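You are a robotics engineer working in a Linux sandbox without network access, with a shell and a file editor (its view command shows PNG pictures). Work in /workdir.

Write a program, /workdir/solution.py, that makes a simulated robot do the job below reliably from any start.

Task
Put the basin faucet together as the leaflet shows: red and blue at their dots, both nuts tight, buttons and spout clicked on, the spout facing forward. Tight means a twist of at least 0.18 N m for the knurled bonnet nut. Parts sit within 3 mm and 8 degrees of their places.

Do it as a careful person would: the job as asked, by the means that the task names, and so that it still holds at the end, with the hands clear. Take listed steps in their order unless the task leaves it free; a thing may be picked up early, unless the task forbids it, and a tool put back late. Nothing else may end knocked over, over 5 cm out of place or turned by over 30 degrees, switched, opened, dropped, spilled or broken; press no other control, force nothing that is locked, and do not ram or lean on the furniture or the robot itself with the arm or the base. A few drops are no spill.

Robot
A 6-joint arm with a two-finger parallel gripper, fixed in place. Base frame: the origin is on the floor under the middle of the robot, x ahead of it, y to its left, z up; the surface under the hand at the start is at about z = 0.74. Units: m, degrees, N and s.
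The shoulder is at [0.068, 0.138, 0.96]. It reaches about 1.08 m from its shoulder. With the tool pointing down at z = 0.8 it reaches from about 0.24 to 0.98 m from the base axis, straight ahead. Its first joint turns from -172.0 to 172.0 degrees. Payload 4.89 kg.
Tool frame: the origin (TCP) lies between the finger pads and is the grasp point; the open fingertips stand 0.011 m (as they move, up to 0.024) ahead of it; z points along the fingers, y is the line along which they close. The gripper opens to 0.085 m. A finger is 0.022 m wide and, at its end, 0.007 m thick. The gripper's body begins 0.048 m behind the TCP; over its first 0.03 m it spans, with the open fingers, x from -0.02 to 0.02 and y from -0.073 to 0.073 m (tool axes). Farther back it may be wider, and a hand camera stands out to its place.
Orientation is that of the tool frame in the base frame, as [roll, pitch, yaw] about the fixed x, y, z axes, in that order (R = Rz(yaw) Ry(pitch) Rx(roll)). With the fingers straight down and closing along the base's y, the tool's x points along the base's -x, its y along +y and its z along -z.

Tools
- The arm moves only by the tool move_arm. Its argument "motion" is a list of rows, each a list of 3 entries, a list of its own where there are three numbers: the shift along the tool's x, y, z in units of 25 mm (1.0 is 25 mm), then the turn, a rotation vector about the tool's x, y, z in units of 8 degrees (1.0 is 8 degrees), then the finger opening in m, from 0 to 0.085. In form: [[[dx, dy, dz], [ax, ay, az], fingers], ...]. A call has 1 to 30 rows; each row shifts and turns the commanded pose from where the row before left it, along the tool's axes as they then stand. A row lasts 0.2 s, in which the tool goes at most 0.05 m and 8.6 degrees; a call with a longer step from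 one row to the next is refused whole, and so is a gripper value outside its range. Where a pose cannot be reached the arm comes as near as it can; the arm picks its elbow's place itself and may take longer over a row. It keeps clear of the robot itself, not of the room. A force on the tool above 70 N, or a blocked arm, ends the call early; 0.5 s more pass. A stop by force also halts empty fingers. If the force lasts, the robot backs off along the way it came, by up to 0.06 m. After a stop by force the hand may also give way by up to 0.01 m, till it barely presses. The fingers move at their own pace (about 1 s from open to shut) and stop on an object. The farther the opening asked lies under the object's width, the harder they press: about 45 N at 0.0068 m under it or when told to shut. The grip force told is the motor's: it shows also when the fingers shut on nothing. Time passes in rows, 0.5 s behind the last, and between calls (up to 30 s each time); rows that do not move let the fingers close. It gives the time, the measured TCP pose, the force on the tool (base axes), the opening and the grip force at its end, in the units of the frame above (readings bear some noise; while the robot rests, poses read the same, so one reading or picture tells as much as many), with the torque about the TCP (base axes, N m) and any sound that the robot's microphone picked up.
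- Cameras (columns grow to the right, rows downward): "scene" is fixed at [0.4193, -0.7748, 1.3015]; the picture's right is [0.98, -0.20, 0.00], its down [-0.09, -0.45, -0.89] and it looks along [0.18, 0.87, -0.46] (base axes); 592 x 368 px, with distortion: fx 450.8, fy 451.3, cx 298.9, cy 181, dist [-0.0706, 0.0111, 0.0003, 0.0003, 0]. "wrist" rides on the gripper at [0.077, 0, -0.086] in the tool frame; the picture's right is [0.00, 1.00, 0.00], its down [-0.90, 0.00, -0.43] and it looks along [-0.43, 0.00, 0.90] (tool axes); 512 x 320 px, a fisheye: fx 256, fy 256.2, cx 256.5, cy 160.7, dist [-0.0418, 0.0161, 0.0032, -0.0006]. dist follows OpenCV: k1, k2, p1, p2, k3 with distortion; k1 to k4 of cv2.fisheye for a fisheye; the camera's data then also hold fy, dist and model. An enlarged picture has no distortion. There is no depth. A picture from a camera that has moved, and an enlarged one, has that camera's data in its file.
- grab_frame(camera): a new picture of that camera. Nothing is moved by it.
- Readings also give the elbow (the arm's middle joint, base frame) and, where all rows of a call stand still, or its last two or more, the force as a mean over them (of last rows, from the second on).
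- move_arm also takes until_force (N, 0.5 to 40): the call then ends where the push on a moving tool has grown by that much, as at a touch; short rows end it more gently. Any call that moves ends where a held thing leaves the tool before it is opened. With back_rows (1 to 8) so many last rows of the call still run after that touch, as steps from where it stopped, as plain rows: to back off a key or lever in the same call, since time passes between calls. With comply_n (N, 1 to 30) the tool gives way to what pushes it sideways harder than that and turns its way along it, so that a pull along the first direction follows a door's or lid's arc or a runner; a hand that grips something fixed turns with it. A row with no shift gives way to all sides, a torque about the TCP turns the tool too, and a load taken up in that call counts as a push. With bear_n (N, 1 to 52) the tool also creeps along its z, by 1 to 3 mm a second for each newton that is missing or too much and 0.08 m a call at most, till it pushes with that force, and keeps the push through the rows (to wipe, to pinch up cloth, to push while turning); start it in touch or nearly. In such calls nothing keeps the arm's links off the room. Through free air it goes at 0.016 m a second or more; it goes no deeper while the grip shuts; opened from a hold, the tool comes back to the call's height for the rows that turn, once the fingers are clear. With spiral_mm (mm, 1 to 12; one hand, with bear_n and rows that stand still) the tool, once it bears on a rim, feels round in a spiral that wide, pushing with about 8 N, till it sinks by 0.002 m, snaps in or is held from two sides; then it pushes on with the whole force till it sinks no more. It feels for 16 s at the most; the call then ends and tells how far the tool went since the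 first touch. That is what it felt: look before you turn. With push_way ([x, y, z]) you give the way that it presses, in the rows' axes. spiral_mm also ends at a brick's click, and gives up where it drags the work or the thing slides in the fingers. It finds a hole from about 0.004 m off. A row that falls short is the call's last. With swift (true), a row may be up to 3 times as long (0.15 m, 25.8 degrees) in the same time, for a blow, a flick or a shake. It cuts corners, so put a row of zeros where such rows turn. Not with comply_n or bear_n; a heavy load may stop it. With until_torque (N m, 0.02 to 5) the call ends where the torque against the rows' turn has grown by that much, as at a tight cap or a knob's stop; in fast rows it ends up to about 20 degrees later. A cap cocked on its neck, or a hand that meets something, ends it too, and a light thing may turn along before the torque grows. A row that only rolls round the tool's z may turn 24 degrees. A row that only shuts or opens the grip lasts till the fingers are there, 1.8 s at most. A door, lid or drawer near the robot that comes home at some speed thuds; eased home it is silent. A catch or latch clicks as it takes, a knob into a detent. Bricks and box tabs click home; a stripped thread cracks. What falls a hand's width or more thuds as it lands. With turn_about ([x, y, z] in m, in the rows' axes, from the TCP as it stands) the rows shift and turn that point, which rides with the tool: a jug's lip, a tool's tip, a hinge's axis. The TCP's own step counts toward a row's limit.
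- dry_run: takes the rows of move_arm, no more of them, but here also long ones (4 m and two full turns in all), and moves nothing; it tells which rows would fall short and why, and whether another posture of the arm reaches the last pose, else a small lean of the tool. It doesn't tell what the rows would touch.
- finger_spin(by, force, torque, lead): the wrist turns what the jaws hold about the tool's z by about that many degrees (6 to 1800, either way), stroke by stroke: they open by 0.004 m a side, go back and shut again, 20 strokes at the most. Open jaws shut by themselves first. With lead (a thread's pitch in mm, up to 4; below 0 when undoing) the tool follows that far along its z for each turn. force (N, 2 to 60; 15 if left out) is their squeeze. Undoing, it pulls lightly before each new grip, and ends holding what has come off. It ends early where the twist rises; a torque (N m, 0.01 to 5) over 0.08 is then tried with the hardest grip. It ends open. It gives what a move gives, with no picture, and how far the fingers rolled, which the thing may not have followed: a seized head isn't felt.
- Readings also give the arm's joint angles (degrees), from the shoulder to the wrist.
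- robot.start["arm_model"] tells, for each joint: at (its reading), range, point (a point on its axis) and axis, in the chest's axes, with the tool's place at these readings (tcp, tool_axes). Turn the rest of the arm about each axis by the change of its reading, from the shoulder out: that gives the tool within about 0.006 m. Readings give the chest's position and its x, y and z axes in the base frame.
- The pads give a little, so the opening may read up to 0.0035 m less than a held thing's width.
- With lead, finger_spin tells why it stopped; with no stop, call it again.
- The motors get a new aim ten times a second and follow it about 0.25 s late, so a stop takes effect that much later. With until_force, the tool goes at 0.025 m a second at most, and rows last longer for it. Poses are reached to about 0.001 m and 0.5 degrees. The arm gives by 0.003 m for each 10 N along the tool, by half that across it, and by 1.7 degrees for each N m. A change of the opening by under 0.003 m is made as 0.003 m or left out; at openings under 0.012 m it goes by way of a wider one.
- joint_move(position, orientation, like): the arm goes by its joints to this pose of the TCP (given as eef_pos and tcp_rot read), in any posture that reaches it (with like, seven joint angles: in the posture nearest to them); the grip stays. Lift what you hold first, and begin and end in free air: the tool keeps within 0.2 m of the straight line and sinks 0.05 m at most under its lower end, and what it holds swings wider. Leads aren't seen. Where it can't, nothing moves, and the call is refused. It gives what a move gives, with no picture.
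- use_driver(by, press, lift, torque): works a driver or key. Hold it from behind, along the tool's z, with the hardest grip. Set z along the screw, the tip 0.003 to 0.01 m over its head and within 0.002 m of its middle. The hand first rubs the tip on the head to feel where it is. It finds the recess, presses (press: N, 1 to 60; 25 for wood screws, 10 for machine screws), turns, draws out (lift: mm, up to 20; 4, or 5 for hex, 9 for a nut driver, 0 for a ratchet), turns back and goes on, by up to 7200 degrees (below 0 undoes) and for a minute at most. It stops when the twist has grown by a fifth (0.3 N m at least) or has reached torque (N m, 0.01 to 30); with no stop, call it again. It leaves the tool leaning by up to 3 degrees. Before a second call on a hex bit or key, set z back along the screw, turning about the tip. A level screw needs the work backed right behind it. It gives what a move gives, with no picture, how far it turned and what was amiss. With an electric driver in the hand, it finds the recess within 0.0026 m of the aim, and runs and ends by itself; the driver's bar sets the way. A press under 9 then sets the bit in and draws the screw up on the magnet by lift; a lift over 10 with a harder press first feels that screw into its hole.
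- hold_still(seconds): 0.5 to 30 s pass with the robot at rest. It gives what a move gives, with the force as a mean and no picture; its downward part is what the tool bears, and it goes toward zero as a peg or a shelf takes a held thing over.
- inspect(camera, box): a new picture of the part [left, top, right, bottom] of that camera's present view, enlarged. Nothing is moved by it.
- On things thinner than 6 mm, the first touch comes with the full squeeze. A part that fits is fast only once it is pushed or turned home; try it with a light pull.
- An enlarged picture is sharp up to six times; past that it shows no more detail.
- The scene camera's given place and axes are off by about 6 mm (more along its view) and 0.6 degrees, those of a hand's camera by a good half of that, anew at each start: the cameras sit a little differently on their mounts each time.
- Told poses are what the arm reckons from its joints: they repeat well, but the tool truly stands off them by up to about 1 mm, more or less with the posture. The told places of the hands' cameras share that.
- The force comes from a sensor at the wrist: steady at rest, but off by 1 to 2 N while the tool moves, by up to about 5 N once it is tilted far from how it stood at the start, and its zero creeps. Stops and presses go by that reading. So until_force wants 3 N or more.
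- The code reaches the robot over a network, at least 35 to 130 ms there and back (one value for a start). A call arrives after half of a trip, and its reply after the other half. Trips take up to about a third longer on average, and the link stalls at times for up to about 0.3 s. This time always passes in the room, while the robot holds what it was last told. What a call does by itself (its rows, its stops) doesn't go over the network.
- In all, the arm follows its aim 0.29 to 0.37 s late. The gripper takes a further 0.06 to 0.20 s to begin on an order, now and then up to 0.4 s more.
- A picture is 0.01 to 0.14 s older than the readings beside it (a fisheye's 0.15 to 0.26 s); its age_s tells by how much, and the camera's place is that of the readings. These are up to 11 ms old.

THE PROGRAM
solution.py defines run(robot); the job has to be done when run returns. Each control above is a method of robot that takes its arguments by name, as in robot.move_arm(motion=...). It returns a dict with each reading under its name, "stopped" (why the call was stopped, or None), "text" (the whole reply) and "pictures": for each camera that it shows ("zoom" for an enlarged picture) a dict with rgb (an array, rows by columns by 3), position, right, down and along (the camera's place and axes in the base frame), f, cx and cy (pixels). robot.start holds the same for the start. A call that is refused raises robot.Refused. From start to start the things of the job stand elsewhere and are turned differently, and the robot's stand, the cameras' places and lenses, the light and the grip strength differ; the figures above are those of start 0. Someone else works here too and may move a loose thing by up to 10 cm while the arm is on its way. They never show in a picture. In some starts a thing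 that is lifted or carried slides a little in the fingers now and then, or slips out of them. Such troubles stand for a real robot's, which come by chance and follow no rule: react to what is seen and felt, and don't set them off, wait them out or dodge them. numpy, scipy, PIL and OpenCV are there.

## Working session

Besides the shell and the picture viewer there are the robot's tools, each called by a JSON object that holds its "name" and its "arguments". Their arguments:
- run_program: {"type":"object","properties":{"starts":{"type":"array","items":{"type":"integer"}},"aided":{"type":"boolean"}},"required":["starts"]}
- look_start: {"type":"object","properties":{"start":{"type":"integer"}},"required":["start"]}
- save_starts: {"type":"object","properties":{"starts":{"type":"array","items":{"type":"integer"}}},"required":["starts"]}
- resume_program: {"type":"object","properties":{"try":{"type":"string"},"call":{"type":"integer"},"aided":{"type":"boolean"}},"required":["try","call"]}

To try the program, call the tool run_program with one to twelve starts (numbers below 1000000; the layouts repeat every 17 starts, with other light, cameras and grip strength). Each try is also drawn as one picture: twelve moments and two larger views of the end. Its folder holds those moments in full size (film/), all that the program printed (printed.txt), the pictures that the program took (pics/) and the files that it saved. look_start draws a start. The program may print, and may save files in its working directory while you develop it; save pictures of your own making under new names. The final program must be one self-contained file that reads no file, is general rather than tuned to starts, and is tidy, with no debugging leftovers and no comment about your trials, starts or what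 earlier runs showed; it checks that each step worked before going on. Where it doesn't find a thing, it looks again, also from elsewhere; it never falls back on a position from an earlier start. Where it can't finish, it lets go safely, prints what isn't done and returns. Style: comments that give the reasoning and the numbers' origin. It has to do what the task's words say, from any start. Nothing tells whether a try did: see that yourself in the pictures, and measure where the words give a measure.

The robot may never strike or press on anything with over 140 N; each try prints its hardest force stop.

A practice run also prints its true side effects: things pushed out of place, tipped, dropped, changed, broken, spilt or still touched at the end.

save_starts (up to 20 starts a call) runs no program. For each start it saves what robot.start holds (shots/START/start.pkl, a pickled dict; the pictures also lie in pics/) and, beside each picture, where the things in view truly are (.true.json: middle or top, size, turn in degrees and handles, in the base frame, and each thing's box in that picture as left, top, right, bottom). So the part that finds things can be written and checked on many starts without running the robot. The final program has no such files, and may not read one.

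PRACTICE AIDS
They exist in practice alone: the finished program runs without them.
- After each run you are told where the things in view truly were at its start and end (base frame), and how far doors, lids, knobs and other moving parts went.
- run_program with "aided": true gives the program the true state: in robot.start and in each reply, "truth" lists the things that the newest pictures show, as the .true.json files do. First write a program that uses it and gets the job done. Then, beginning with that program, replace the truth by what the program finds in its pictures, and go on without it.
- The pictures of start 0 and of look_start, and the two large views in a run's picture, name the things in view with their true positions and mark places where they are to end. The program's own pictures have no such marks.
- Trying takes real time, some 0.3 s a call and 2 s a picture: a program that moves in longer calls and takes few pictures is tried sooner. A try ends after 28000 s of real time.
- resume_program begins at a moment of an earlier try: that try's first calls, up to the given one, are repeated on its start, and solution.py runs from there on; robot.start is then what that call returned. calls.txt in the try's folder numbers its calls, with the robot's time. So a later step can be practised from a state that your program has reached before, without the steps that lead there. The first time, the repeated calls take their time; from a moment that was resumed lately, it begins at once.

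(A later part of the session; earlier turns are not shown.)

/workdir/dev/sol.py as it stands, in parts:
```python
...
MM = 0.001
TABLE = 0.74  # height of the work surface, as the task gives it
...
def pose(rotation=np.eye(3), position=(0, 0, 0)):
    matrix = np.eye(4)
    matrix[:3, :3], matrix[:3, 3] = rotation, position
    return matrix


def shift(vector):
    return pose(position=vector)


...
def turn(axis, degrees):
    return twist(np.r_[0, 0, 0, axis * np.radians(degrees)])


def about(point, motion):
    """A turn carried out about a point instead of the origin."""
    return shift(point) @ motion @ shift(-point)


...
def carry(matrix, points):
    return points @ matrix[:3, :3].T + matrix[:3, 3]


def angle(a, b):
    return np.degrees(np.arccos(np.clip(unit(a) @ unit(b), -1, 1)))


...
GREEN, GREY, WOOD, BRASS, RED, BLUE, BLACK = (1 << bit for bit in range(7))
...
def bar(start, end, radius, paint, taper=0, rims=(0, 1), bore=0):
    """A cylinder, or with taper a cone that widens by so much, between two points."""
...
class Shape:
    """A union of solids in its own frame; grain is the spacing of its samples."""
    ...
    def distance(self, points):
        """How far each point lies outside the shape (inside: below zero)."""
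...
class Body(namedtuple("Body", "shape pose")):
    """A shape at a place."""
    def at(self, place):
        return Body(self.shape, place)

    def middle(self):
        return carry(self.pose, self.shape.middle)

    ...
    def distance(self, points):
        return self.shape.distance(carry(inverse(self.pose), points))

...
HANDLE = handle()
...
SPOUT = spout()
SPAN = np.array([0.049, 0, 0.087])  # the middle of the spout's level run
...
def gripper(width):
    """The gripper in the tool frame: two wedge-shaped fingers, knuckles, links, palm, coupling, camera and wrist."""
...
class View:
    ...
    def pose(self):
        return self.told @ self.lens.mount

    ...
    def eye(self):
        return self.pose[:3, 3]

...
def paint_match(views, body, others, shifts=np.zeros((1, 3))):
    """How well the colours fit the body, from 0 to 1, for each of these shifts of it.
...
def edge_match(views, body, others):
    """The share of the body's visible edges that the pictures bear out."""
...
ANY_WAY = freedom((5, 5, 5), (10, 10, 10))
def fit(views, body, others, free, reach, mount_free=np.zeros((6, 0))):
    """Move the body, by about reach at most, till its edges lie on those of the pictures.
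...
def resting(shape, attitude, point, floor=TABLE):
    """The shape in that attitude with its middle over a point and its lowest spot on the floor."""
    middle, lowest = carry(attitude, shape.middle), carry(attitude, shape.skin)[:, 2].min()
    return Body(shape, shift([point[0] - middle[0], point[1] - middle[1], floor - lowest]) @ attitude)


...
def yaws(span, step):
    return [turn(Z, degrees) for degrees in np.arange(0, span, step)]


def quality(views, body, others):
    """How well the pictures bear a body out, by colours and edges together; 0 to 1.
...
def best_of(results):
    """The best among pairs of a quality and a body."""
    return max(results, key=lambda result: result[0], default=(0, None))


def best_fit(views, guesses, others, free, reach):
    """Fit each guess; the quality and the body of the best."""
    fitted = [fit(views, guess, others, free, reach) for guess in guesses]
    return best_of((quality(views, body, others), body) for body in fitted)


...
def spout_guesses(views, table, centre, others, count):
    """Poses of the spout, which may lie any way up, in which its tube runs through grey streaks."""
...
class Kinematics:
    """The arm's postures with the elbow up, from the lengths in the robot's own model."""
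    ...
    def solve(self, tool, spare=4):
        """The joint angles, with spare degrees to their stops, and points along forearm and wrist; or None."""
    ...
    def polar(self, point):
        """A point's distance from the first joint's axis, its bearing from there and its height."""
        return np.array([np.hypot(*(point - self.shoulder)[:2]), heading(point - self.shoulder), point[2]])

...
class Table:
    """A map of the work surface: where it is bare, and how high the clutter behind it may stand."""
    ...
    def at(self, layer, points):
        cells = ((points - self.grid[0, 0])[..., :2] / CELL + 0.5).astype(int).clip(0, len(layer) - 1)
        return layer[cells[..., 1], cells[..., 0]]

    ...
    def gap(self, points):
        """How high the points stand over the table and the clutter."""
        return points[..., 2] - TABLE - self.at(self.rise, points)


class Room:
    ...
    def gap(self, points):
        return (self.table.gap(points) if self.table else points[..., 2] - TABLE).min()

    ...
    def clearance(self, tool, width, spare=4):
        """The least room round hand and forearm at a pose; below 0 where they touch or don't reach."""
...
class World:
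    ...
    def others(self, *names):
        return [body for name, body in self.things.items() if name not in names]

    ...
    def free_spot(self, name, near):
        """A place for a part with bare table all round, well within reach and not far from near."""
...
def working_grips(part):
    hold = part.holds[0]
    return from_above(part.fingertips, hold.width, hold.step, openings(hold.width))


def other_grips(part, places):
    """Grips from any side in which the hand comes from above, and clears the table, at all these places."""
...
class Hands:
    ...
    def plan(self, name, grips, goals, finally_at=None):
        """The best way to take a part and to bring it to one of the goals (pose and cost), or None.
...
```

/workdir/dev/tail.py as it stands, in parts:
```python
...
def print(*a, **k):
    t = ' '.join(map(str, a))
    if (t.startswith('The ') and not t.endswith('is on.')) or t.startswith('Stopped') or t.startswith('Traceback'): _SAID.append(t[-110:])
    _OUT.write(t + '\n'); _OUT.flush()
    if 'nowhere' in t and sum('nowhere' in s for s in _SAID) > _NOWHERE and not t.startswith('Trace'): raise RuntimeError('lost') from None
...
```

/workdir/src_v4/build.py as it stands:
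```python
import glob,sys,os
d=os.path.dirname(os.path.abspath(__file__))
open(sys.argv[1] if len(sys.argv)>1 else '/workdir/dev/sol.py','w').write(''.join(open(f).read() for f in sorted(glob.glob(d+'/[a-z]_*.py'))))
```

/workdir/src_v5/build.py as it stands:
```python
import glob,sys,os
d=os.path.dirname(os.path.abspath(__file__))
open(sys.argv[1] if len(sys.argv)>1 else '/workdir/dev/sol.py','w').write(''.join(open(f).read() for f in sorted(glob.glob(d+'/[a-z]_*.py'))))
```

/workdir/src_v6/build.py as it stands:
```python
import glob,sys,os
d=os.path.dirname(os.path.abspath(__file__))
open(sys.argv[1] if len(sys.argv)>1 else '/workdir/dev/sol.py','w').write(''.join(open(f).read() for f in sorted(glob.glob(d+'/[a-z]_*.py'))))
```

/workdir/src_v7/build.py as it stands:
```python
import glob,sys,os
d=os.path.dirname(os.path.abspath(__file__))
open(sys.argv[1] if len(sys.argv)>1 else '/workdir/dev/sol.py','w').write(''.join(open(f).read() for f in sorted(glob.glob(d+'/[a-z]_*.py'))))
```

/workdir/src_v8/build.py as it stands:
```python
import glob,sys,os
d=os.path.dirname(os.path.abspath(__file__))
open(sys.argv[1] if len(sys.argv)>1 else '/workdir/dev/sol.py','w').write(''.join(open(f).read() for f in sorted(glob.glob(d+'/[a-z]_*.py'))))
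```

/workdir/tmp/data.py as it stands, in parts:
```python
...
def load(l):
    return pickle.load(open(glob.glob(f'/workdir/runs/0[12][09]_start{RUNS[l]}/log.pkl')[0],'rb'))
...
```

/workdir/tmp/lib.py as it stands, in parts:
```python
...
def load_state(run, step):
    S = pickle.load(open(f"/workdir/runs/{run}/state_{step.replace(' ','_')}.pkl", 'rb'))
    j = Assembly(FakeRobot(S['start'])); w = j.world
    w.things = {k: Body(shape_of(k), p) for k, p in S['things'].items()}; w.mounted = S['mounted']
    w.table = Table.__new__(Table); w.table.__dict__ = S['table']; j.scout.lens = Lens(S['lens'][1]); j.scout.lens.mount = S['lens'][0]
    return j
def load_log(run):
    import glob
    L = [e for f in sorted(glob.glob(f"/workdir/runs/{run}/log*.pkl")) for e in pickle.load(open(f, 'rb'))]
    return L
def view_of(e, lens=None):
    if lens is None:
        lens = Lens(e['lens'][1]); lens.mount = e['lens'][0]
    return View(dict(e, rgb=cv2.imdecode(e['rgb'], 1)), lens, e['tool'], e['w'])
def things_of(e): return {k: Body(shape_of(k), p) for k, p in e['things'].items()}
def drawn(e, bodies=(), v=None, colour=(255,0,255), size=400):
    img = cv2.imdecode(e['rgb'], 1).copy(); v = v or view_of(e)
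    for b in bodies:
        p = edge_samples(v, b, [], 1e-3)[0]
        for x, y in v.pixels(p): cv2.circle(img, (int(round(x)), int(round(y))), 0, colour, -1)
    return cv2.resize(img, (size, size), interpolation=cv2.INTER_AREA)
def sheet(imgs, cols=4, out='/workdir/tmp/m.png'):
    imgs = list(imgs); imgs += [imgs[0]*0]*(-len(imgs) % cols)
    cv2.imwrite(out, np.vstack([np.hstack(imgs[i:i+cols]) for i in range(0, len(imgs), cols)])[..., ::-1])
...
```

View /workdir/tmp/m.png

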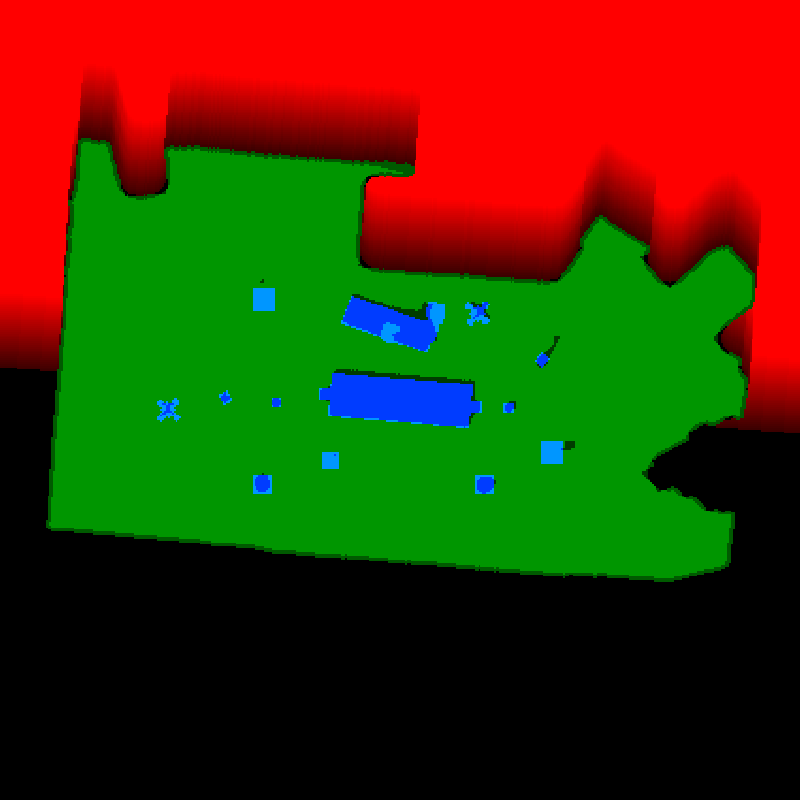

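```bash
cd /workdir; cat > tmp/a.py <<'E'
exec(open('/workdir/tmp/lib.py').read())
j = load_state('064_start309','open')
w=j.world; k=j.arm.kinematics
b=w.things['hot handle']; print('shoulder',k.shoulder, k.polar(b.middle()))
room=w.room('hot handle')
for g in working_grips(HANDLE):
    t=b.pose@g.pose; print(g.opening, k.solve(t) is not None, k.solve(t,0) is not None, room.clearance(t,g.opening), [k.solve(t@shift(-a*Z)) is not None for a in (.025,.05)])
spot=w.free_spot('hot handle', b.middle()); print('spot',spot)
for floor in (0,4,8):
    place=resting(HANDLE,np.eye(4),spot,TABLE+floor*MM).pose
    G=other_grips(HANDLE,[b.pose,place]); print(floor,len(G))
    for g in G[:40]:
        t=b.pose@g.pose
        print('  ',round(g.cost,2), g.opening, round(angle(t[:3,2],-Z)), t[:3,2], t[:3,0], [round(room.clearance(p,wd),3) for p,wd in ((t,round(g.width,3)),(t,g.opening),(t@shift(-.025*Z),g.opening),(t@shift(-.05*Z),g.opening),(shift(.05*Z)@t,round(g.width,3)))])
    break
E
python3 tmp/a.py
```

```text
shoulder [0.06 0.   0.96] [ 1.02 57.17  0.75]
0.075 False False -1 [False, False]
0.075 False False -1 [False, False]
0.075 False False -1 [False, False]
0.075 False False -1 [False, False]
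0.065 False False -1 [False, False]
0.065 False False -1 [False, False]
0.065 False False -1 [False, False]
0.065 False False -1 [False, False]
spot [0.48 0.5  0.74]
0 136
   0.99 0.075 0 [ 0.  0. -1.] [-0.66 -0.75  0.  ] [-1, -1, -1, -1, -1]
   0.99 0.075 0 [ 0.  0. -1.] [ 0.75 -0.66  0.  ] [-1, -1, -1, -1, -1]
   0.99 0.075 0 [ 0.  0. -1.] [0.66 0.75 0.  ] [-1, -1, -1, -1, -1]
   0.99 0.075 0 [ 0.  0. -1.] [-0.75  0.66  0.  ] [-1, -1, -1, -1, -1]
   1.05 0.075 8 [-0.1   0.09 -0.99] [ 0.74 -0.66 -0.13] [-1, -1, -1, -1, -1]
   1.05 0.075 8 [ 0.1  -0.09 -0.99] [ 0.74 -0.66  0.13] [-1, -1, -1, -1, -1]
   1.05 0.075 8 [ 0.1  -0.09 -0.99] [-0.74  0.66 -0.13] [-1, -1, -1, -1, -1]
   1.05 0.075 8 [-0.1   0.09 -0.99] [-0.74  0.66  0.13] [-1, -1, -1, -1, -1]
   1.05 0.075 8 [ 0.09  0.1  -0.99] [-0.66 -0.74 -0.13] [-1, -1, -1, -1, -1]
   1.05 0.075 8 [-0.09 -0.1  -0.99] [-0.66 -0.74  0.13] [-1, -1, -1, -1, -1]
   1.05 0.075 8 [-0.09 -0.1  -0.99] [ 0.66  0.74 -0.13] [-1, -1, -1, -1, -1]
   1.05 0.075 8 [ 0.09  0.1  -0.99] [0.66 0.74 0.13] [-1, -1, -1, -1, -1]
   1.2 0.075 15 [-0.19  0.17 -0.97] [ 0.72 -0.64 -0.26] [-1, -1, -1, -1, -1]
   1.2 0.075 15 [ 0.19 -0.17 -0.97] [ 0.72 -0.64  0.26] [-1, -1, -1, -1, -1]
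   1.2 0.075 15 [ 0.19 -0.17 -0.97] [-0.72  0.64 -0.26] [-1, -1, -1, -1, -1]
   1.2 0.075 15 [-0.19  0.17 -0.97] [-0.72  0.64  0.26] [-1, -1, -1, -1, -1]
   1.2 0.075 15 [ 0.17  0.19 -0.97] [-0.64 -0.72 -0.26] [-1, -1, -1, -1, -1]
   1.2 0.075 15 [-0.17 -0.19 -0.97] [-0.64 -0.72  0.26] [-1, -1, -1, -1, -1]
   1.2 0.075 15 [-0.17 -0.19 -0.97] [ 0.64  0.72 -0.26] [-1, -1, -1, -1, -1]
   1.2 0.075 15 [ 0.17  0.19 -0.97] [0.64 0.72 0.26] [-1, -1, -1, -1, -1]
   1.38 0.075 23 [-0.29  0.25 -0.92] [ 0.69 -0.61 -0.38] [-1, -1, -1, -1, -1]
   1.38 0.075 23 [ 0.29 -0.25 -0.92] [ 0.69 -0.61  0.38] [-1, -1, -1, -1, -1]
   1.38 0.075 23 [ 0.29 -0.25 -0.92] [-0.69  0.61 -0.38] [-1, -1, -1, -1, -1]
   1.38 0.075 23 [-0.29  0.25 -0.92] [-0.69  0.61  0.38] [-1, -1, -1, -1, -1]
   1.38 0.075 23 [ 0.25  0.29 -0.92] [-0.61 -0.69 -0.38] [-1, -1, -1, np.float64(0.03), -1]
   1.38 0.075 23 [-0.25 -0.29 -0.92] [-0.61 -0.69  0.38] [-1, -1, -1, -1, -1]
   1.38 0.075 23 [-0.25 -0.29 -0.92] [ 0.61  0.69 -0.38] [-1, -1, -1, -1, -1]
   1.38 0.075 23 [ 0.25  0.29 -0.92] [0.61 0.69 0.38] [-1, -1, -1, -1, -1]
   1.39 0.065 0 [ 0.  0. -1.] [-0.66 -0.75  0.  ] [-1, -1, -1, -1, -1]
   1.39 0.065 0 [ 0.  0. -1.] [ 0.75 -0.66  0.  ] [-1, -1, -1, -1, -1]
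   1.39 0.065 0 [ 0.  0. -1.] [0.66 0.75 0.  ] [-1, -1, -1, -1, -1]
   1.39 0.065 0 [ 0.  0. -1.] [-0.75  0.66  0.  ] [-1, -1, -1, -1, -1]
   1.45 0.065 8 [-0.1   0.09 -0.99] [ 0.74 -0.66 -0.13] [-1, -1, -1, -1, -1]
   1.45 0.065 8 [ 0.1  -0.09 -0.99] [ 0.74 -0.66  0.13] [-1, -1, -1, -1, -1]
   1.45 0.065 8 [ 0.1  -0.09 -0.99] [-0.74  0.66 -0.13] [-1, -1, -1, -1, -1]
   1.45 0.065 8 [-0.1   0.09 -0.99] [-0.74  0.66  0.13] [-1, -1, -1, -1, -1]
   1.45 0.065 8 [ 0.09  0.1  -0.99] [-0.66 -0.74 -0.13] [-1, -1, -1, -1, -1]
   1.45 0.065 8 [-0.09 -0.1  -0.99] [-0.66 -0.74  0.13] [-1, -1, -1, -1, -1]
   1.45 0.065 8 [-0.09 -0.1  -0.99] [ 0.66  0.74 -0.13] [-1, -1, -1, -1, -1]
   1.45 0.065 8 [ 0.09  0.1  -0.99] [0.66 0.74 0.13] [-1, -1, -1, -1, -1]
```

```bash
cd /workdir; cat > tmp/a.py <<'E'
exec(open('/workdir/tmp/lib.py').read())
np.set_printoptions(precision=3)
j = load_state('064_start309','open')
w=j.world; k=j.arm.kinematics
b=w.things['hot handle']; print('shoulder',k.shoulder, k.polar(b.middle()), k.upper,k.fore,k.hand,k.neck,k.offset)
room=w.room('hot handle')
spot=w.free_spot('hot handle', b.middle()); print('spot',spot)
for floor in (0,4,8):
    place=resting(HANDLE,np.eye(4),spot,TABLE+floor*MM).pose
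    G=other_grips(HANDLE,[b.pose,place]); print(floor,len(G))
    for g in G:
        t=b.pose@g.pose
        if k.solve(t,0) is None: continue
        hand=Body(gripper(g.opening),t); c=carry(t,hand.shape.corners); P=k.solve(t,0)
        print('  ',round(g.cost,2), g.opening, round(angle(t[:3,2],-Z)), t[:3,2], t[:3,0], np.array([room.clearance(p,wd) for p,wd in ((t,round(g.width,3)),(t,g.opening),(t@shift(-.025*Z),g.opening),(t@shift(-.05*Z),g.opening),(shift(.05*Z)@t,round(g.width,3)))]), P[0].round(), 'hand',round(room.distance(hand),3),'gap',room.gap(c[:64]).round(4),room.gap(c[64:]).round(3),'links',(room.tree.query(P[1])[0].min()-.055).round(3), (room.gap(P[1])-.055).round(3))
    break
print(j.hands.plan('hot handle',G,[(about(spot, yaw) @ place, 0) for yaw in yaws(360, 30)]))
E
python3 tmp/a.py
```

```text
shoulder [0.06 0.   0.96] [ 1.021 57.172  0.748] 0.4249809731993294 0.39200970511300565 0.24207964999999998 0.1000261313622113 0.1339822561371765
spot [0.481 0.497 0.74 ]
0 136
   1.65 0.075 30 [ 0.332  0.374 -0.866] [-0.575 -0.648 -0.5  ] [0.015 0.015 0.018 0.03  0.027] [ 50.  83.  21. 133.  91.   1.] hand 0.015 gap 0.0058 0.034 links 0.073 0.129
   1.97 0.075 38 [ 0.404  0.455 -0.793] [-0.527 -0.593 -0.609] [0.009 0.009 0.016 0.021 0.021] [ 50.  79.  32. 149.  91.   1.] hand 0.009 gap 0.0053 0.017 links 0.041 0.1
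   2.05 0.065 30 [ 0.332  0.374 -0.866] [-0.575 -0.648 -0.5  ] [0.015 0.015 0.018 0.03  0.027] [ 50.  83.  21. 133.  91.   1.] hand 0.015 gap 0.0033 0.033 links 0.073 0.129
   2.37 0.075 45 [ 0.47   0.529 -0.707] [-0.47  -0.529 -0.707] [-0.    -0.     0.007  0.008  0.017] [ 50.  79.  39. 162.  91.   1.] hand 0.003 gap 0.0048 -0.0 links 0.008 0.068
   2.37 0.065 38 [ 0.404  0.455 -0.793] [-0.527 -0.593 -0.609] [0.009 0.009 0.016 0.02  0.021] [ 50.  79.  32. 149.  91.   1.] hand 0.009 gap 0.0029 0.017 links 0.041 0.1
   2.77 0.065 45 [ 0.47   0.529 -0.707] [-0.47  -0.529 -0.707] [-0.    -0.     0.007  0.007  0.017] [ 50.  79.  39. 162.  91.   1.] hand 0.004 gap 0.0027 -0.0 links 0.008 0.068
   2.87 0.075 53 [ 0.527  0.593 -0.609] [-0.404 -0.455 -0.793] [-0.025 -0.025 -0.005 -0.006  0.015] [ 50.  80.  42. 174.  91.   1.] hand -0.006 gap 0.0044 -0.017 links -0.025 0.035
   3.27 0.065 53 [ 0.527  0.593 -0.609] [-0.404 -0.455 -0.793] [-0.025 -0.025 -0.005 -0.006  0.015] [ 50.  80.  42. 174.  91.   1.] hand -0.006 gap 0.0026 -0.017 links -0.025 0.035
   3.44 0.075 60 [ 0.575  0.648 -0.5  ] [-0.332 -0.374 -0.866] [-0.046 -0.046 -0.023 -0.009 -0.008] [ 50.  82.  42. 185.  91.   1.] hand -0.017 gap 0.004 -0.034 links -0.046 0.0
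   3.84 0.065 60 [ 0.575  0.648 -0.5  ] [-0.332 -0.374 -0.866] [-0.046 -0.046 -0.023 -0.009 -0.008] [ 50.  82.  42. 185.  91.   1.] hand -0.017 gap 0.0026 -0.034 links -0.046 0.0
Plan(cost=np.float64(1.7548967446869381), grip=Grip(pose=array([[-0.866,  0.   ,  0.5  , -0.002],
       [ 0.   ,  1.   ,  0.   ,  0.   ],
       [-0.5  ,  0.   , -0.866,  0.024],
       [ 0.   ,  0.   ,  0.   ,  1.   ]]), width=0.056799999999999996, opening=0.075, cost=np.float64(1.6537959991454736), working=False), goal=array([[ 0.866, -0.5  ,  0.   ,  0.481],
       [ 0.5  ,  0.866,  0.   ,  0.497],
       [ 0.   ,  0.   ,  1.   ,  0.74 ],
       [ 0.   ,  0.   ,  0.   ,  1.   ]]))
```

```bash
cd /workdir; cat > tmp/a.py <<'E'
exec(open('/workdir/tmp/lib.py').read())
import json,glob
j = load_state('064_start309','open'); print(j.arm.kinematics.ranges)
for s in (3,20):
    T=json.load(open(f'/workdir/shots/{s}/pics/000_scene.true.json'))
    T=T if isinstance(T,list) else T.get('things',T)
    print(s,[(t['name'][-8:],t.get('centre')) for t in T if 'handle' in t['name'] or 'spout' in t['name']])
L = load_log('064_start309')
print(L[-1]['truth']['faucet spout'])
sheet([drawn(e,[j.world.things['spout']],size=500) for e in L[-6:]],3)
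E
python3 tmp/a.py; ls -d runs/*_start{3,20,105,122,173,190,207,224,241,258,275,292} 2>/dev/null
```

```text
[[-170.  124.]
 [ -95.  112.]
 [   8.  152.]
 [ -66.  273.]
 [  20.  160.]
 [-175.  175.]]
3 [('s handle', [-0.045, 0.652, 0.748]), ('s handle', [0.613, 0.856, 0.748]), ('out seal', [0.301, 0.546, 0.744]), ('et spout', [0.465, 0.803, 0.779])]
20 [('s handle', [-0.045, 0.652, 0.748]), ('s handle', [0.613, 0.856, 0.748]), ('out seal', [0.301, 0.546, 0.744]), ('et spout', [0.465, 0.803, 0.779])]
[{'name': 'faucet spout', 'centre': [0.465, 0.803, 0.779], 'size': [0.03, 0.127, 0.104], 'yaw': -98.0, 'tilt': 20, 'foot_top_z': [0.708, 0.849]}]
runs/003_start3
runs/019_start105
runs/023_start20
runs/024_start173
runs/039_start207
runs/042_start207
runs/046_start258
runs/048_start275
runs/049_start275
runs/050_start275
runs/051_start275
runs/052_start292
```

View /workdir/tmp/m.png

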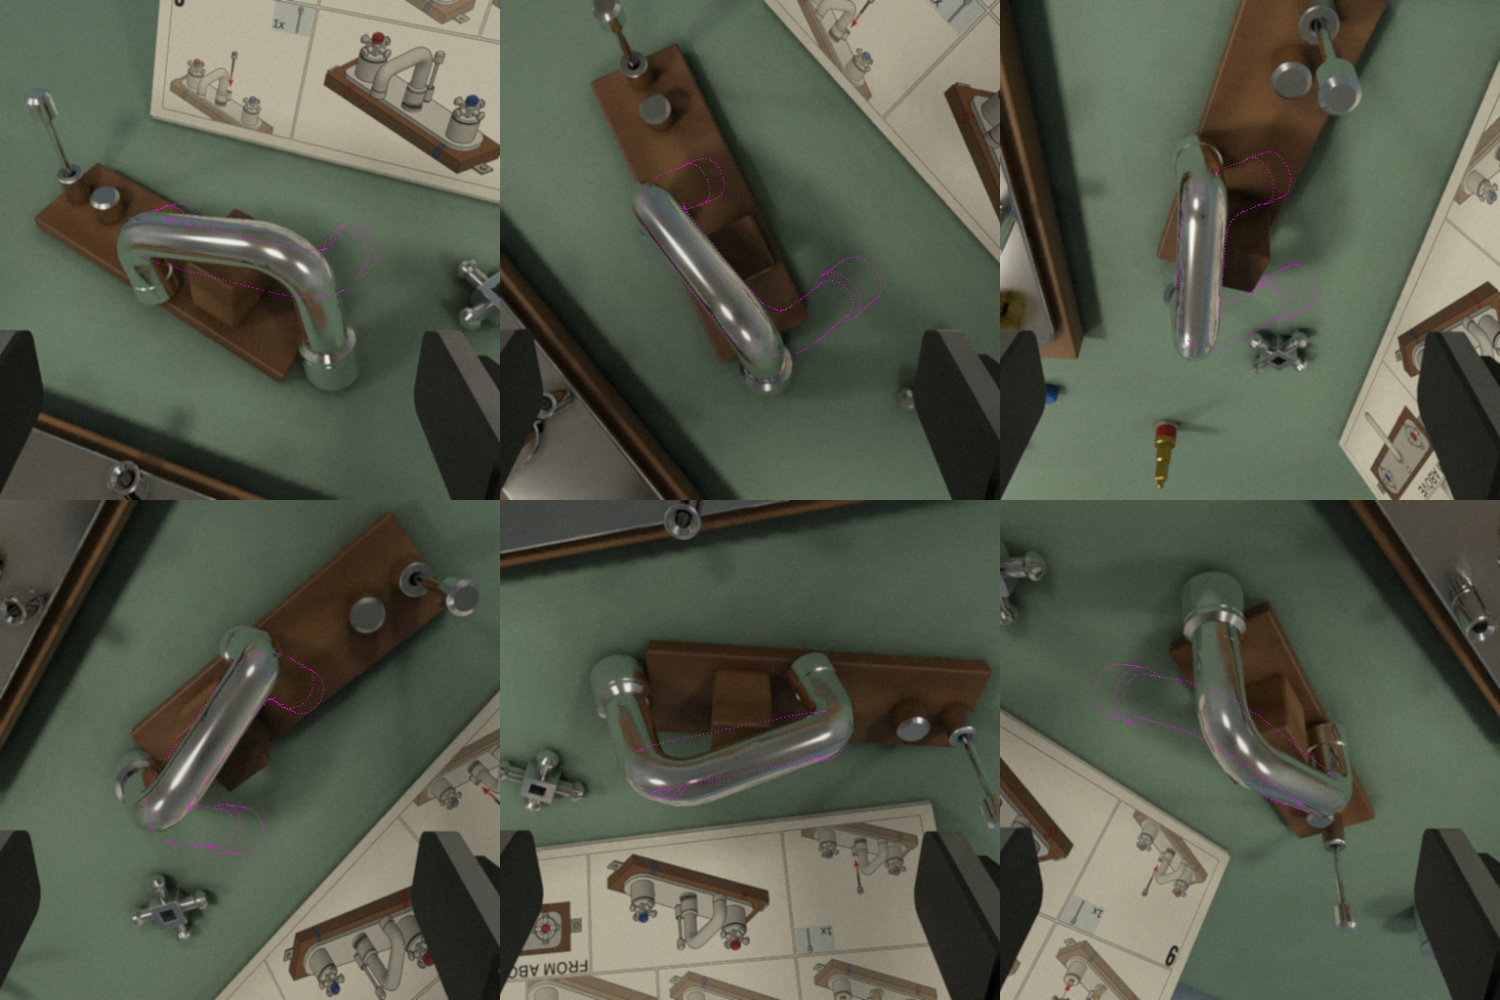

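```bash
cd /workdir; cat > tmp/a.py <<'E'
exec(open('/workdir/tmp/lib.py').read())
import time
j = load_state('064_start309','open'); w=j.world
true = load_state('048_start275','seal').world.things['spout']
L = load_log('064_start309'); others=w.others('spout')
views=[view_of(e) for e in L[-6:]]
s,true=best_fit(views,[true],others,ANY_WAY,4*MM); print('true',s,true.middle(), paint_match(views,true,others), edge_match(views,true,others))
def off(b): return (np.linalg.norm(carry(b.pose,SPAN)-carry(true.pose,SPAN))*1e3).round(), angle(b.pose[:3,0],true.pose[:3,0]).round(), angle(b.pose[:3,2],true.pose[:3,2]).round()
t=time.time()
G=spout_guesses(views,w.table,things_of(L[-1])['spout'].middle(),others,10); print(time.time()-t)
R=[]
for g in G:
    f=fit(views,g,others,ANY_WAY,6*MM); R.append((quality(views,f,others),f)); print(np.array(off(g)),np.array(off(f)),R[-1][0].round(2))
print(time.time()-t)
found=best_of(R)
for flip, swing in itertools.product((0, 180), range(0, 360, 10)):
    guess = found[1].at(found[1].pose @ about(SPAN, turn(Z, flip) @ turn(X, swing)))
    skin = guess.skin()[::7]
    m=min(skin[:, 2].min() - TABLE, *(2 * body.distance(skin).min() for body in others))
    if off(guess)[2]<50 and off(guess)[1]<90:
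        f=fit(views, guess, others, ANY_WAY, 12 * MM)
        print(flip,swing,round(m,3),np.array(off(guess)),np.array(off(f)),quality(views,f,others).round(2))
E
python3 tmp/a.py; ls dev
```

```text
true 0.7289889228947017 [0.47 0.8  0.78] [0.96] 0.5529496488883925
1.6606462001800537
[  6. 170.  57.] [  6. 170.  57.] 0.31
[  8. 161.  57.] [  9. 161.  54.] 0.29
[  6. 169.  52.] [  4. 168.  51.] 0.32
[ 11. 171.  64.] [ 11. 172.  60.] 0.19
[10. 13. 50.] [11. 14. 51.] 0.44
[12. 17. 58.] [14. 18. 59.] 0.39
[ 12. 160.  45.] [ 11. 160.  43.] 0.34
[ 6. 10. 38.] [ 6. 10. 37.] 0.32
[ 5.  5. 53.] [ 5.  5. 53.] 0.44
[  3. 169.  41.] [  4. 170.  38.] 0.0
4.676263093948364
0 10 -0.009 [11. 14. 42.] [11. 16. 40.] 0.14
0 20 -0.014 [11. 14. 33.] [14. 17. 32.] 0.0
0 30 -0.017 [11. 14. 24.] [11. 14. 20.] 0.02
0 40 -0.017 [11. 14. 17.] [ 7. 11. 12.] 0.16
0 50 -0.017 [11. 14. 14.] [ 8. 10. 10.] 0.16
0 60 -0.016 [11. 14. 17.] [11. 13. 16.] 0.06
0 70 -0.012 [11. 14. 24.] [11. 14. 25.] 0.15
0 80 -0.006 [11. 14. 33.] [11. 14. 36.] 0.34
0 90 0.002 [11. 14. 42.] [13. 15. 49.] 0.39
__pycache__
arm1.py
ins.py
insp.py
last
lib0.py
mk.sh
plans.py
seals.py
sol.py
tail.py
tr
vis0.py
widths.py
x_drop.py
x_open.py
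x_r.py
x_seal.py
x_slip.py
x_t.py
```

```bash
cd /workdir; cat > dev/spoutset.py <<'E'
exec(open('/workdir/tmp/lib.py').read())
import glob
os.makedirs('/workdir/tmp/sp',exist_ok=True)
for d in sorted(glob.glob('/workdir/runs/0[4-9]*_start*')):
    run=d.split('/')[-1]
    st=glob.glob(d+'/state_*.pkl')
    if not st or not glob.glob(d+'/log*.pkl') or run[:3] not in ('042','045','048','046','052','064'): continue
    L=load_log(run); i=0; n=0
    S=pickle.load(open(st[0],'rb'))
    while i<len(L):
        if L[i]['ctx'] and L[i]['ctx'][-1].startswith('confirm:spout'):
            grp=[e for e in L[i:i+6] if e['ctx'] and e['ctx'][-1].startswith('confirm:spout')]
            pickle.dump((grp,S['table']),open(f'/workdir/tmp/sp/{run}_{n}.pkl','wb')); n+=1; i+=len(grp)
        else: i+=1
    print(run,int(run.split('start')[1])%17,n,end='; ')
E
python3 dev/spoutset.py; ls tmp/sp | wc -l
```

```text
042_start207 3 1; 042_start208 4 4; 042_start213 9 2; 042_start214 10 1; 042_start215 11 1; 042_start216 12 2; 042_start217 13 1; 042_start218 14 2; 045_start236 15 2; 045_start237 16 2; 045_start238 0 1; 045_start240 2 2; 045_start243 5 2; 045_start244 6 1; 045_start245 7 5; 045_start257 2 2; 046_start255 0 0; 046_start256 1 0; 046_start258 3 0; 046_start259 4 0; 046_start262 7 0; 046_start263 8 0; 046_start264 9 0; 046_start265 10 0; 046_start266 11 0; 046_start267 12 0; 046_start268 13 0; 046_start270 15 0; 048_start272 0 1; 048_start273 1 2; 048_start275 3 0; 048_start276 4 0; 048_start279 7 1; 048_start280 8 3; 048_start281 9 2; 048_start282 10 1; 048_start283 11 1; 048_start284 12 2; 048_start285 13 1; 048_start287 15 2; 052_start290 1 0; 052_start291 2 0; 052_start292 3 0; 052_start293 4 0; 052_start294 5 0; 052_start295 6 0; 052_start296 7 0; 052_start297 8 0; 052_start298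 9 0; 052_start299 10 0; 052_start300 11 0; 052_start301 12 0; 064_start309 3 1; 48
```

```bash
cd /workdir; cat > dev/spouteval.py <<'E'
os_=__import__('os'); os_.environ['OMP_NUM_THREADS']='1'; os_.environ['OPENBLAS_NUM_THREADS']='1'
exec(open('/workdir/tmp/lib.py').read())
import glob,time
cv2.setNumThreads(1)
RUN=Shape([bar((25.7,0,87.2),(82.1,0,87.2),11.3,GREY,rims=())],grain=2)
def swung(views,run,others):
    guesses = []
    for flip, swing in itertools.product((0, 180), range(0, 360, 10)):
        guess = run.at(run.pose @ about(SPAN, turn(Z, flip) @ turn(X, swing)))
        skin = guess.skin()[::7]
        if abs(min(skin[:, 2].min() - TABLE, *(2 * body.distance(skin).min() for body in others))) < 0.02:
            guesses.append(fit(views, guess, others, ANY_WAY, 12 * MM))
    return best_fit(views, [run, *guesses], others, ANY_WAY, 4 * MM)
for f in sorted(glob.glob('/workdir/tmp/sp/*.pkl'))[::-1][int(sys.argv[1])::2]:
    grp,T=pickle.load(open(f,'rb')); table=Table.__new__(Table); table.__dict__=T
    th=things_of(grp[0]); centre=th.pop('spout').middle(); others=list(th.values()); views=[view_of(e) for e in grp]
    tc=np.array(grp[-1]['truth']['faucet spout'][0]['centre'])
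    def s(r): return f"{r[0]:.2f}/{np.linalg.norm(carry(r[1].pose, np.array([0.0485, 0, 0.052]))-tc)*1e3:.0f}"
    t=time.time()
    runs=sorted((best_fit(views,[g],others,ANY_WAY,6*MM) for g in spout_guesses(views,table,centre,others,10)),key=lambda r:-r[0])
    a=swung(views,runs[0][1],others); out=f"{f.split('/')[-1][:-4]} L{int(f.split('start')[1].split('_')[0])%17} tilt{grp[-1]['truth']['faucet spout'][0].get('tilt')} first {s(runs[0])} old {s(a)}"
    if runs[0][0]<0.62:
        r=Body(SPOUT,fit(views,fit(views,Body(RUN,runs[0][1].pose),others,ANY_WAY,12*MM),others,ANY_WAY,6*MM).pose)
        out+=f" run {s(swung(views,r,others))} next "+' '.join(s(swung(views,r[1],others)) for r in runs[1:4])
    print(out,f"{time.time()-t:.0f}s",flush=True)
E
python3 src/build.py; (NB=1 timeout 560 python3 dev/spouteval.py 0 > tmp/se0.txt 2>&1 & NB=1 timeout 560 python3 dev/spouteval.py 1 > tmp/se1.txt 2>&1; wait); sort tmp/se0.txt tmp/se1.txt
```

```text
042_start208_1 L4 tilt93 first 0.77/1 old 0.77/1 19s
042_start208_3 L4 tilt93 first 0.80/1 old 0.80/1 19s
042_start213_1 L9 tilt93 first 0.77/2 old 0.77/2 20s
042_start215_0 L11 tilt93 first 0.80/1 old 0.80/1 20s
042_start216_1 L12 tilt93 first 0.69/2 old 0.69/2 19s
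042_start218_0 L14 tilt94 first 0.74/1 old 0.74/1 24s
045_start236_0 L15 tilt100 first 0.75/2 old 0.75/2 21s
045_start236_1 L15 tilt93 first 0.71/2 old 0.71/2 19s
045_start237_0 L16 tilt106 first 0.78/2 old 0.78/2 24s
045_start237_1 L16 tilt93 first 0.74/1 old 0.75/1 19s
045_start238_0 L0 tilt7 first 0.55/5 old 0.74/1 run 0.74/1 next 0.74/1 0.74/1 0.74/1 40s
045_start240_0 L2 tilt84 first 0.79/2 old 0.79/2 24s
045_start240_1 L2 tilt93 first 0.80/2 old 0.80/2 19s
045_start243_0 L5 tilt85 first 0.76/1 old 0.76/1 24s
045_start243_1 L5 tilt93 first 0.78/2 old 0.78/2 20s
045_start244_0 L6 tilt66 first 0.75/1 old 0.75/1 24s
045_start245_0 L7 tilt93 first 0.79/1 old 0.79/1 23s
045_start245_1 L7 tilt25 first 0.52/6 old 0.77/0 run 0.77/0 next 0.77/0 0.77/0 0.51/10 37s
045_start245_2 L7 tilt25 first 0.53/5 old 0.78/0 run 0.78/0 next 0.78/0 0.78/0 0.78/0 34s
045_start245_3 L7 tilt120 first 0.64/4 old 0.78/1 23s
045_start245_4 L7 tilt93 first 0.77/1 old 0.77/1 21s
045_start257_0 L2 tilt84 first 0.79/2 old 0.79/2 23s
045_start257_1 L2 tilt93 first 0.79/1 old 0.79/1 19s
048_start272_0 L0 tilt7 first 0.48/14 old 0.70/1 run 0.70/1 next 0.70/1 0.70/1 0.70/1 43s
048_start273_0 L1 tilt82 first 0.77/1 old 0.77/1 21s
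048_start273_1 L1 tilt93 first 0.77/1 old 0.77/1 20s
048_start279_0 L7 tilt93 first 0.76/2 old 0.75/2 22s
048_start280_0 L8 tilt104 first 0.74/2 old 0.74/2 22s
048_start280_1 L8 tilt108 first 0.77/2 old 0.77/2 23s
048_start280_2 L8 tilt93 first 0.76/1 old 0.76/1 19s
048_start281_0 L9 tilt94 first 0.76/2 old 0.76/2 21s
048_start281_1 L9 tilt93 first 0.77/3 old 0.77/3 19s
048_start282_0 L10 tilt93 first 0.77/1 old 0.77/1 24s
048_start283_0 L11 tilt93 first 0.80/2 old 0.80/2 21s
048_start284_0 L12 tilt152 first 0.72/2 old 0.72/2 22s
048_start284_1 L12 tilt93 first 0.76/1 old 0.76/1 20s
048_start285_0 L13 tilt46 first 0.75/1 old 0.75/1 32s
048_start287_0 L15 tilt100 first 0.77/2 old 0.77/2 20s
048_start287_1 L15 tilt93 first 0.76/1 old 0.76/1 20s
064_start309_0 L3 tilt20 first 0.44/26 old 0.47/32 run 0.46/33 next 0.73/1 0.43/34 0.46/30 154s
```

```bash
cd /workdir; grep -h "fit inspect.*spout" runs/04[258]*/trace.txt | sed 's/.*fit inspect (//' | cut -c1-5 | tr '\n' ' '; echo; grep -h "search:spout" runs/0[45]*/trace.txt | sed 's/.*-> //' | sed 's/<spout.*err/ /' | sort | tr '\n' ';' | cut -c1-2500
```

```text
0.741 0.794 0.792 0.791 0.763 0.77, 0.8,< 0.798 0.756 0.759 0.78, 0.779 0.659 0.792 0.777 0.777 0.77, 0.768 0.79, 0.788 0.694 0.696 0.725 0.725 0.607 0.791 0.772 0.771 0.759 0.76, 0.775 0.775 0.52, 0.522 0.744 0.742 0.771 0.779 0.786 0.786 0.779 0.779 0.807 0.807 0.785 0.788 0.774 0.777 0.775 0.775 0.812 0.812 0.455 0.469 0.419 0.437 0.623 0.752 0.797 0.795 0.763 0.761 0.766 0.767 0.756 0.756 0.787 0.788 0.797 0.796 0.75, 0.745 0.758 0.759 0.764 0.762 0.746 0.745 0.751 0.75, 0.765 0.764 0.709 0.791 0.773 0.774 0.769 0.77, 0.787 0.785 0.761 0.761 0.761 0.761 0.599 0.746 0.763 0.763 0.628 0.756 0.763 0.762 
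0.434  [  1.6   5.  -10.2]>;0.635  [-0.2 -1.4 -1.3]>;0.645  [ 0.3 -0.3 -0.7]>;0.647  [ 0.7 -1.  -0.9]>;0.701  [-0.4 -0.9 -1.1]>;0.707  [-1.2 -0.3 -2.1]>;0.713  [-0.6  0.7 -0.9]>;0.716  [-0.2 -0.4 -2.9]>;0.726  [-0.5 -0.  -0.9]>;0.727  [-0.7  0.1 -1.8]>;0.728  [-1.   1.  -1.6]>;0.73  [ 0.6  1.2 -0.5]>;0.732  [-1.1  1.  -1.6]>;0.736  [ 0.  -0.6 -2.5]>;0.738  [ 0.7  0.9 -0.8]>;0.738  [-0.5  0.4 -1.7]>;0.739  [ 0.3 -0.1 -1.5]>;0.739  [ 0.6 -0.4 -1.3]>;0.739  [-0.9  0.9 -1.6]>;0.741  [ 0.3 -0.5 -1.5]>;0.742  [ 0.5 -0.5 -1.1]>;0.742  [ 1.2 -1.1 -1.2]>;0.744  [ 1.1 -0.3 -1.8]>;0.745  [-0.2 -0.1 -1.9]>;0.745  [-0.3  1.1 -1.2]>;0.746  [ 0.4 -0.8 -1.6]>;0.748  [-0.3 -0.9 -0.1]>;0.749  [-0.8 -0.  -2.3]>;0.75  [-0.   0.1 -1.7]>;0.75  [-0.3 -0.8 -0.2]>;0.752  [-1.3  0.7 -2. ]>;0.753  [-0.2 -0.9 -2. ]>;0.755  [ 0.  -0.4 -1. ]>;0.755  [-1.4 -0.8 -1.5]>;0.761  [-0.2 -0.8 -2.1]>;0.761  [-0.6 -1.4 -2. ]>;0.763  [-0.3  0.6 -0.4]>;0.765  [ 1.6  0.4 -1.4]>;0.766  [ 1.2  0.1 -1.2]>;0.766  [ 1.4  0.3 -2.5]>;0.767  [ 0.7 -1.1 -0.4]>;0.768  [-1.5  0.1 -1.7]>;0.77  [-0. -1. -2.]>;0.771  [ 0.6 -0.6 -2.1]>;0.772  [ 1.5  0.3 -2.5]>;0.773  [ 0.6 -0.1 -1.2]>;0.773  [-0.9  0.4 -1.3]>;0.774  [ 0.1 -1.1 -1.3]>;0.774  [-0.   0.7 -1.7]>;0.775  [ 1.  -0.1 -0.2]>;0.776  [ 0.3 -0.6 -2. ]>;0.776  [ 0.5 -0.3 -0.9]>;0.778  [-0.5 -0.8 -1.3]>;0.779  [-0.8  0.4 -1.4]>;0.779  [-0.9  0.6 -1.6]>;0.78  [ 1.7  1.7 -1.2]>;0.781  [ 0.2 -1.1 -1.5]>;0.783  [ 0.4 -0.4 -2.4]>;0.783  [ 0.6  0.9 -1. ]>;0.783  [ 0.8 -0.2 -1. ]>;0.787  [ 2.   0.5 -1.6]>;0.788  [ 0.9 -0.2 -1.8]>;0.788  [-0.6 -1.  -0.7]>;0.789  [ 0.4  0.1 -0.6]>;0.79  [-0.2 -0.3 -1.8]>;0.791  [ 0.4  0.7 -1.5]>;0.791  [-0.7 -1.3 -1.1]>;0.794  [ 0.6 -0.2 -0. ]>;0.794  [-0.4  0.9 -1.8]>;0.797  [ 0.6 -0.4 -1.8]>;0.798  [ 1.8 -0.3 -1.7]>;0.8  [ 1.3 -0.9 -0.1]>;0.8  [-1.4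 -1.4 -1.1]>;0.801  [ 0.1 -0.  -2.3]>;0.801  [ 1.  -0.3 -1. ]>;0.806  [ 1.1  0.8 -1.4]>;0.807  [ 0.8 -0.4 -1.2]>;0.807  [-0.3  1.1 -1.8]>;0.82  [-0.2 -0.8 -2.3]>;
```

```bash
cd /workdir; cat dev/plans.py; cat > tmp/a.py <<'E'
exec(open('/workdir/tmp/lib.py').read())
np.set_printoptions(precision=3)
import glob
for s in list(range(34))+[1001,52345,900004]:
    st=pickle.load(open(f'/workdir/shots/{s}/start.pkl','rb')); print(s,s%17,Kinematics(st).shoulder,end='; ')
for r in ('042_start207','048_start275'): print(load_state(r,'seal').arm.kinematics.shoulder)
E
python3 tmp/a.py; dev/tr 042_start207 "hot handle" "hot button" | grep -E "plan|aside" | cut -c1-170; dev/tr 048_start275 "hot handle" "hot button" | grep -E "plan|aside"| cut -c1-170
```

```text
exec(open('/workdir/tmp/lib.py').read())
import glob,time
st=Step("spout", POST, Heights(72, 50, 45, 42.5), None)
for pre in sys.argv[1:]:
  for d in sorted(glob.glob(f'/workdir/runs/{pre}*')):
    run=d.split('/')[-1]
    if not glob.glob(d+'/state_spout.pkl'): continue
    L=load_log(run); j=load_state(run,'spout'); out=[]
    for i,e in enumerate(L):
        if e['ctx'] and e['ctx'][-1]=='close_on:spout':
            j.world.things=things_of(e); b=j.world.things['spout']; t=time.process_time()
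            if j.is_on(st): plan=j.plan_working_grip(st,[(b.pose,0)])
            else: plan=upright(b) and j.plan_working_grip(st,j.seats(st)) or j.hands.plan('spout',other_grips(SPOUT,[b.pose,j.seat(st)]),j.seats(st))
            out.append(('on ' if j.is_on(st) else '')+('aside ' if len(e['ctx'])>1 else '')+(f"{plan.cost:.1f} {np.round(plan.grip.pose[:3,3]*1e3)} y{skew_of(plan.goal,j.seat(st),360):.0f}" if plan else 'NONE')+f" {time.process_time()-t:.0f}s")
    print(run,int(run.split('t')[-1])%17,' | '.join(out),flush=True); del L
0 0 [ 0.06 -0.    0.96]; 1 1 [ 0.06 -0.    0.96]; 2 2 [ 0.06 -0.    0.96]; 3 3 [0.06 0.   0.96]; 4 4 [0.06 0.   0.96]; 5 5 [0.06 0.   0.96]; 6 6 [0.06 0.   0.96]; 7 7 [0.06 0.   0.96]; 8 8 [0.06 0.   0.96]; 9 9 [ 0.06 -0.    0.96]; 10 10 [0.06 0.   0.96]; 11 11 [0.06 0.   0.96]; 12 12 [0.06 0.   0.96]; 13 13 [0.06 0.   0.96]; 14 14 [0.06 0.   0.96]; 15 15 [0.06 0.   0.96]; 16 16 [0.06 0.   0.96]; 17 0 [ 0.06 -0.    0.96]; 18 1 [0.06 0.   0.96]; 19 2 [0.06 0.   0.96]; 20 3 [ 0.06 -0.    0.96]; 21 4 [0.06 0.   0.96]; 22 5 [0.06 0.   0.96]; 23 6 [ 0.06 -0.    0.96]; 24 7 [ 0.06 -0.    0.96]; 25 8 [0.06 0.   0.96]; 26 9 [0.06 0.   0.96]; 27 10 [ 0.06 -0.    0.96]; 28 11 [ 0.06 -0.    0.96]; 29 12 [ 0.06 -0.    0.96]; 30 13 [0.06 0.   0.96]; 31 14 [0.06 0.   0.96]; 32 15 [0.06 0.   0.96]; 33 16 [ 0.06 -0.    0.96]; 1001 15 [ 0.06 -0.    0.96]; 52345 2 [ 0.06 -0.    0.96]; 900004 7 [ 0.06 -0.    0.96]; [0.06 0.   0.96]
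[0.06 0.   0.96]
 837.3 #299 p73 plan:hot handle -> 
 837.3 #299 p73 plan:hot handle -> Plan(2.48 w0.075 other [-2.05 0. 23.97] z[ 0.5 0. -0.87]) 
 869.0 #312 p75 set_aside:hot handle -> 
 876.9 #318 p77 plan:hot handle -> Plan(0.16 w0.075 work [ 0. 0. 21.5] z[ 0. 0. -1.]) 
 945.5 #349 p84 plan:cold handle -> Plan(0.15 w0.075 work [ 0. 0. 21.5] z[ 0. 0. -1.]) 
 836.4 #305 p74 plan:hot handle -> 
 836.4 #305 p74 plan:hot handle -> Plan(2.47 w0.075 other [-2.05 0. 23.97] z[ 0.5 0. -0.87]) 
 867.7 #318 p76 set_aside:hot handle -> 
 875.2 #324 p78 plan:hot handle -> Plan(0.16 w0.075 work [ 0. 0. 21.5] z[ 0. 0. -1.]) 
 935.3 #352 p85 plan:cold handle -> Plan(0.17 w0.075 work [ 0. 0. 21.5] z[ 0. 0. -1.]) 
1019.5 #397 p99 plan:cold handle -> Plan(0.17 w0.075 work [ 0. 0. 21.5] z[ 0. 0. -1.]) 
```

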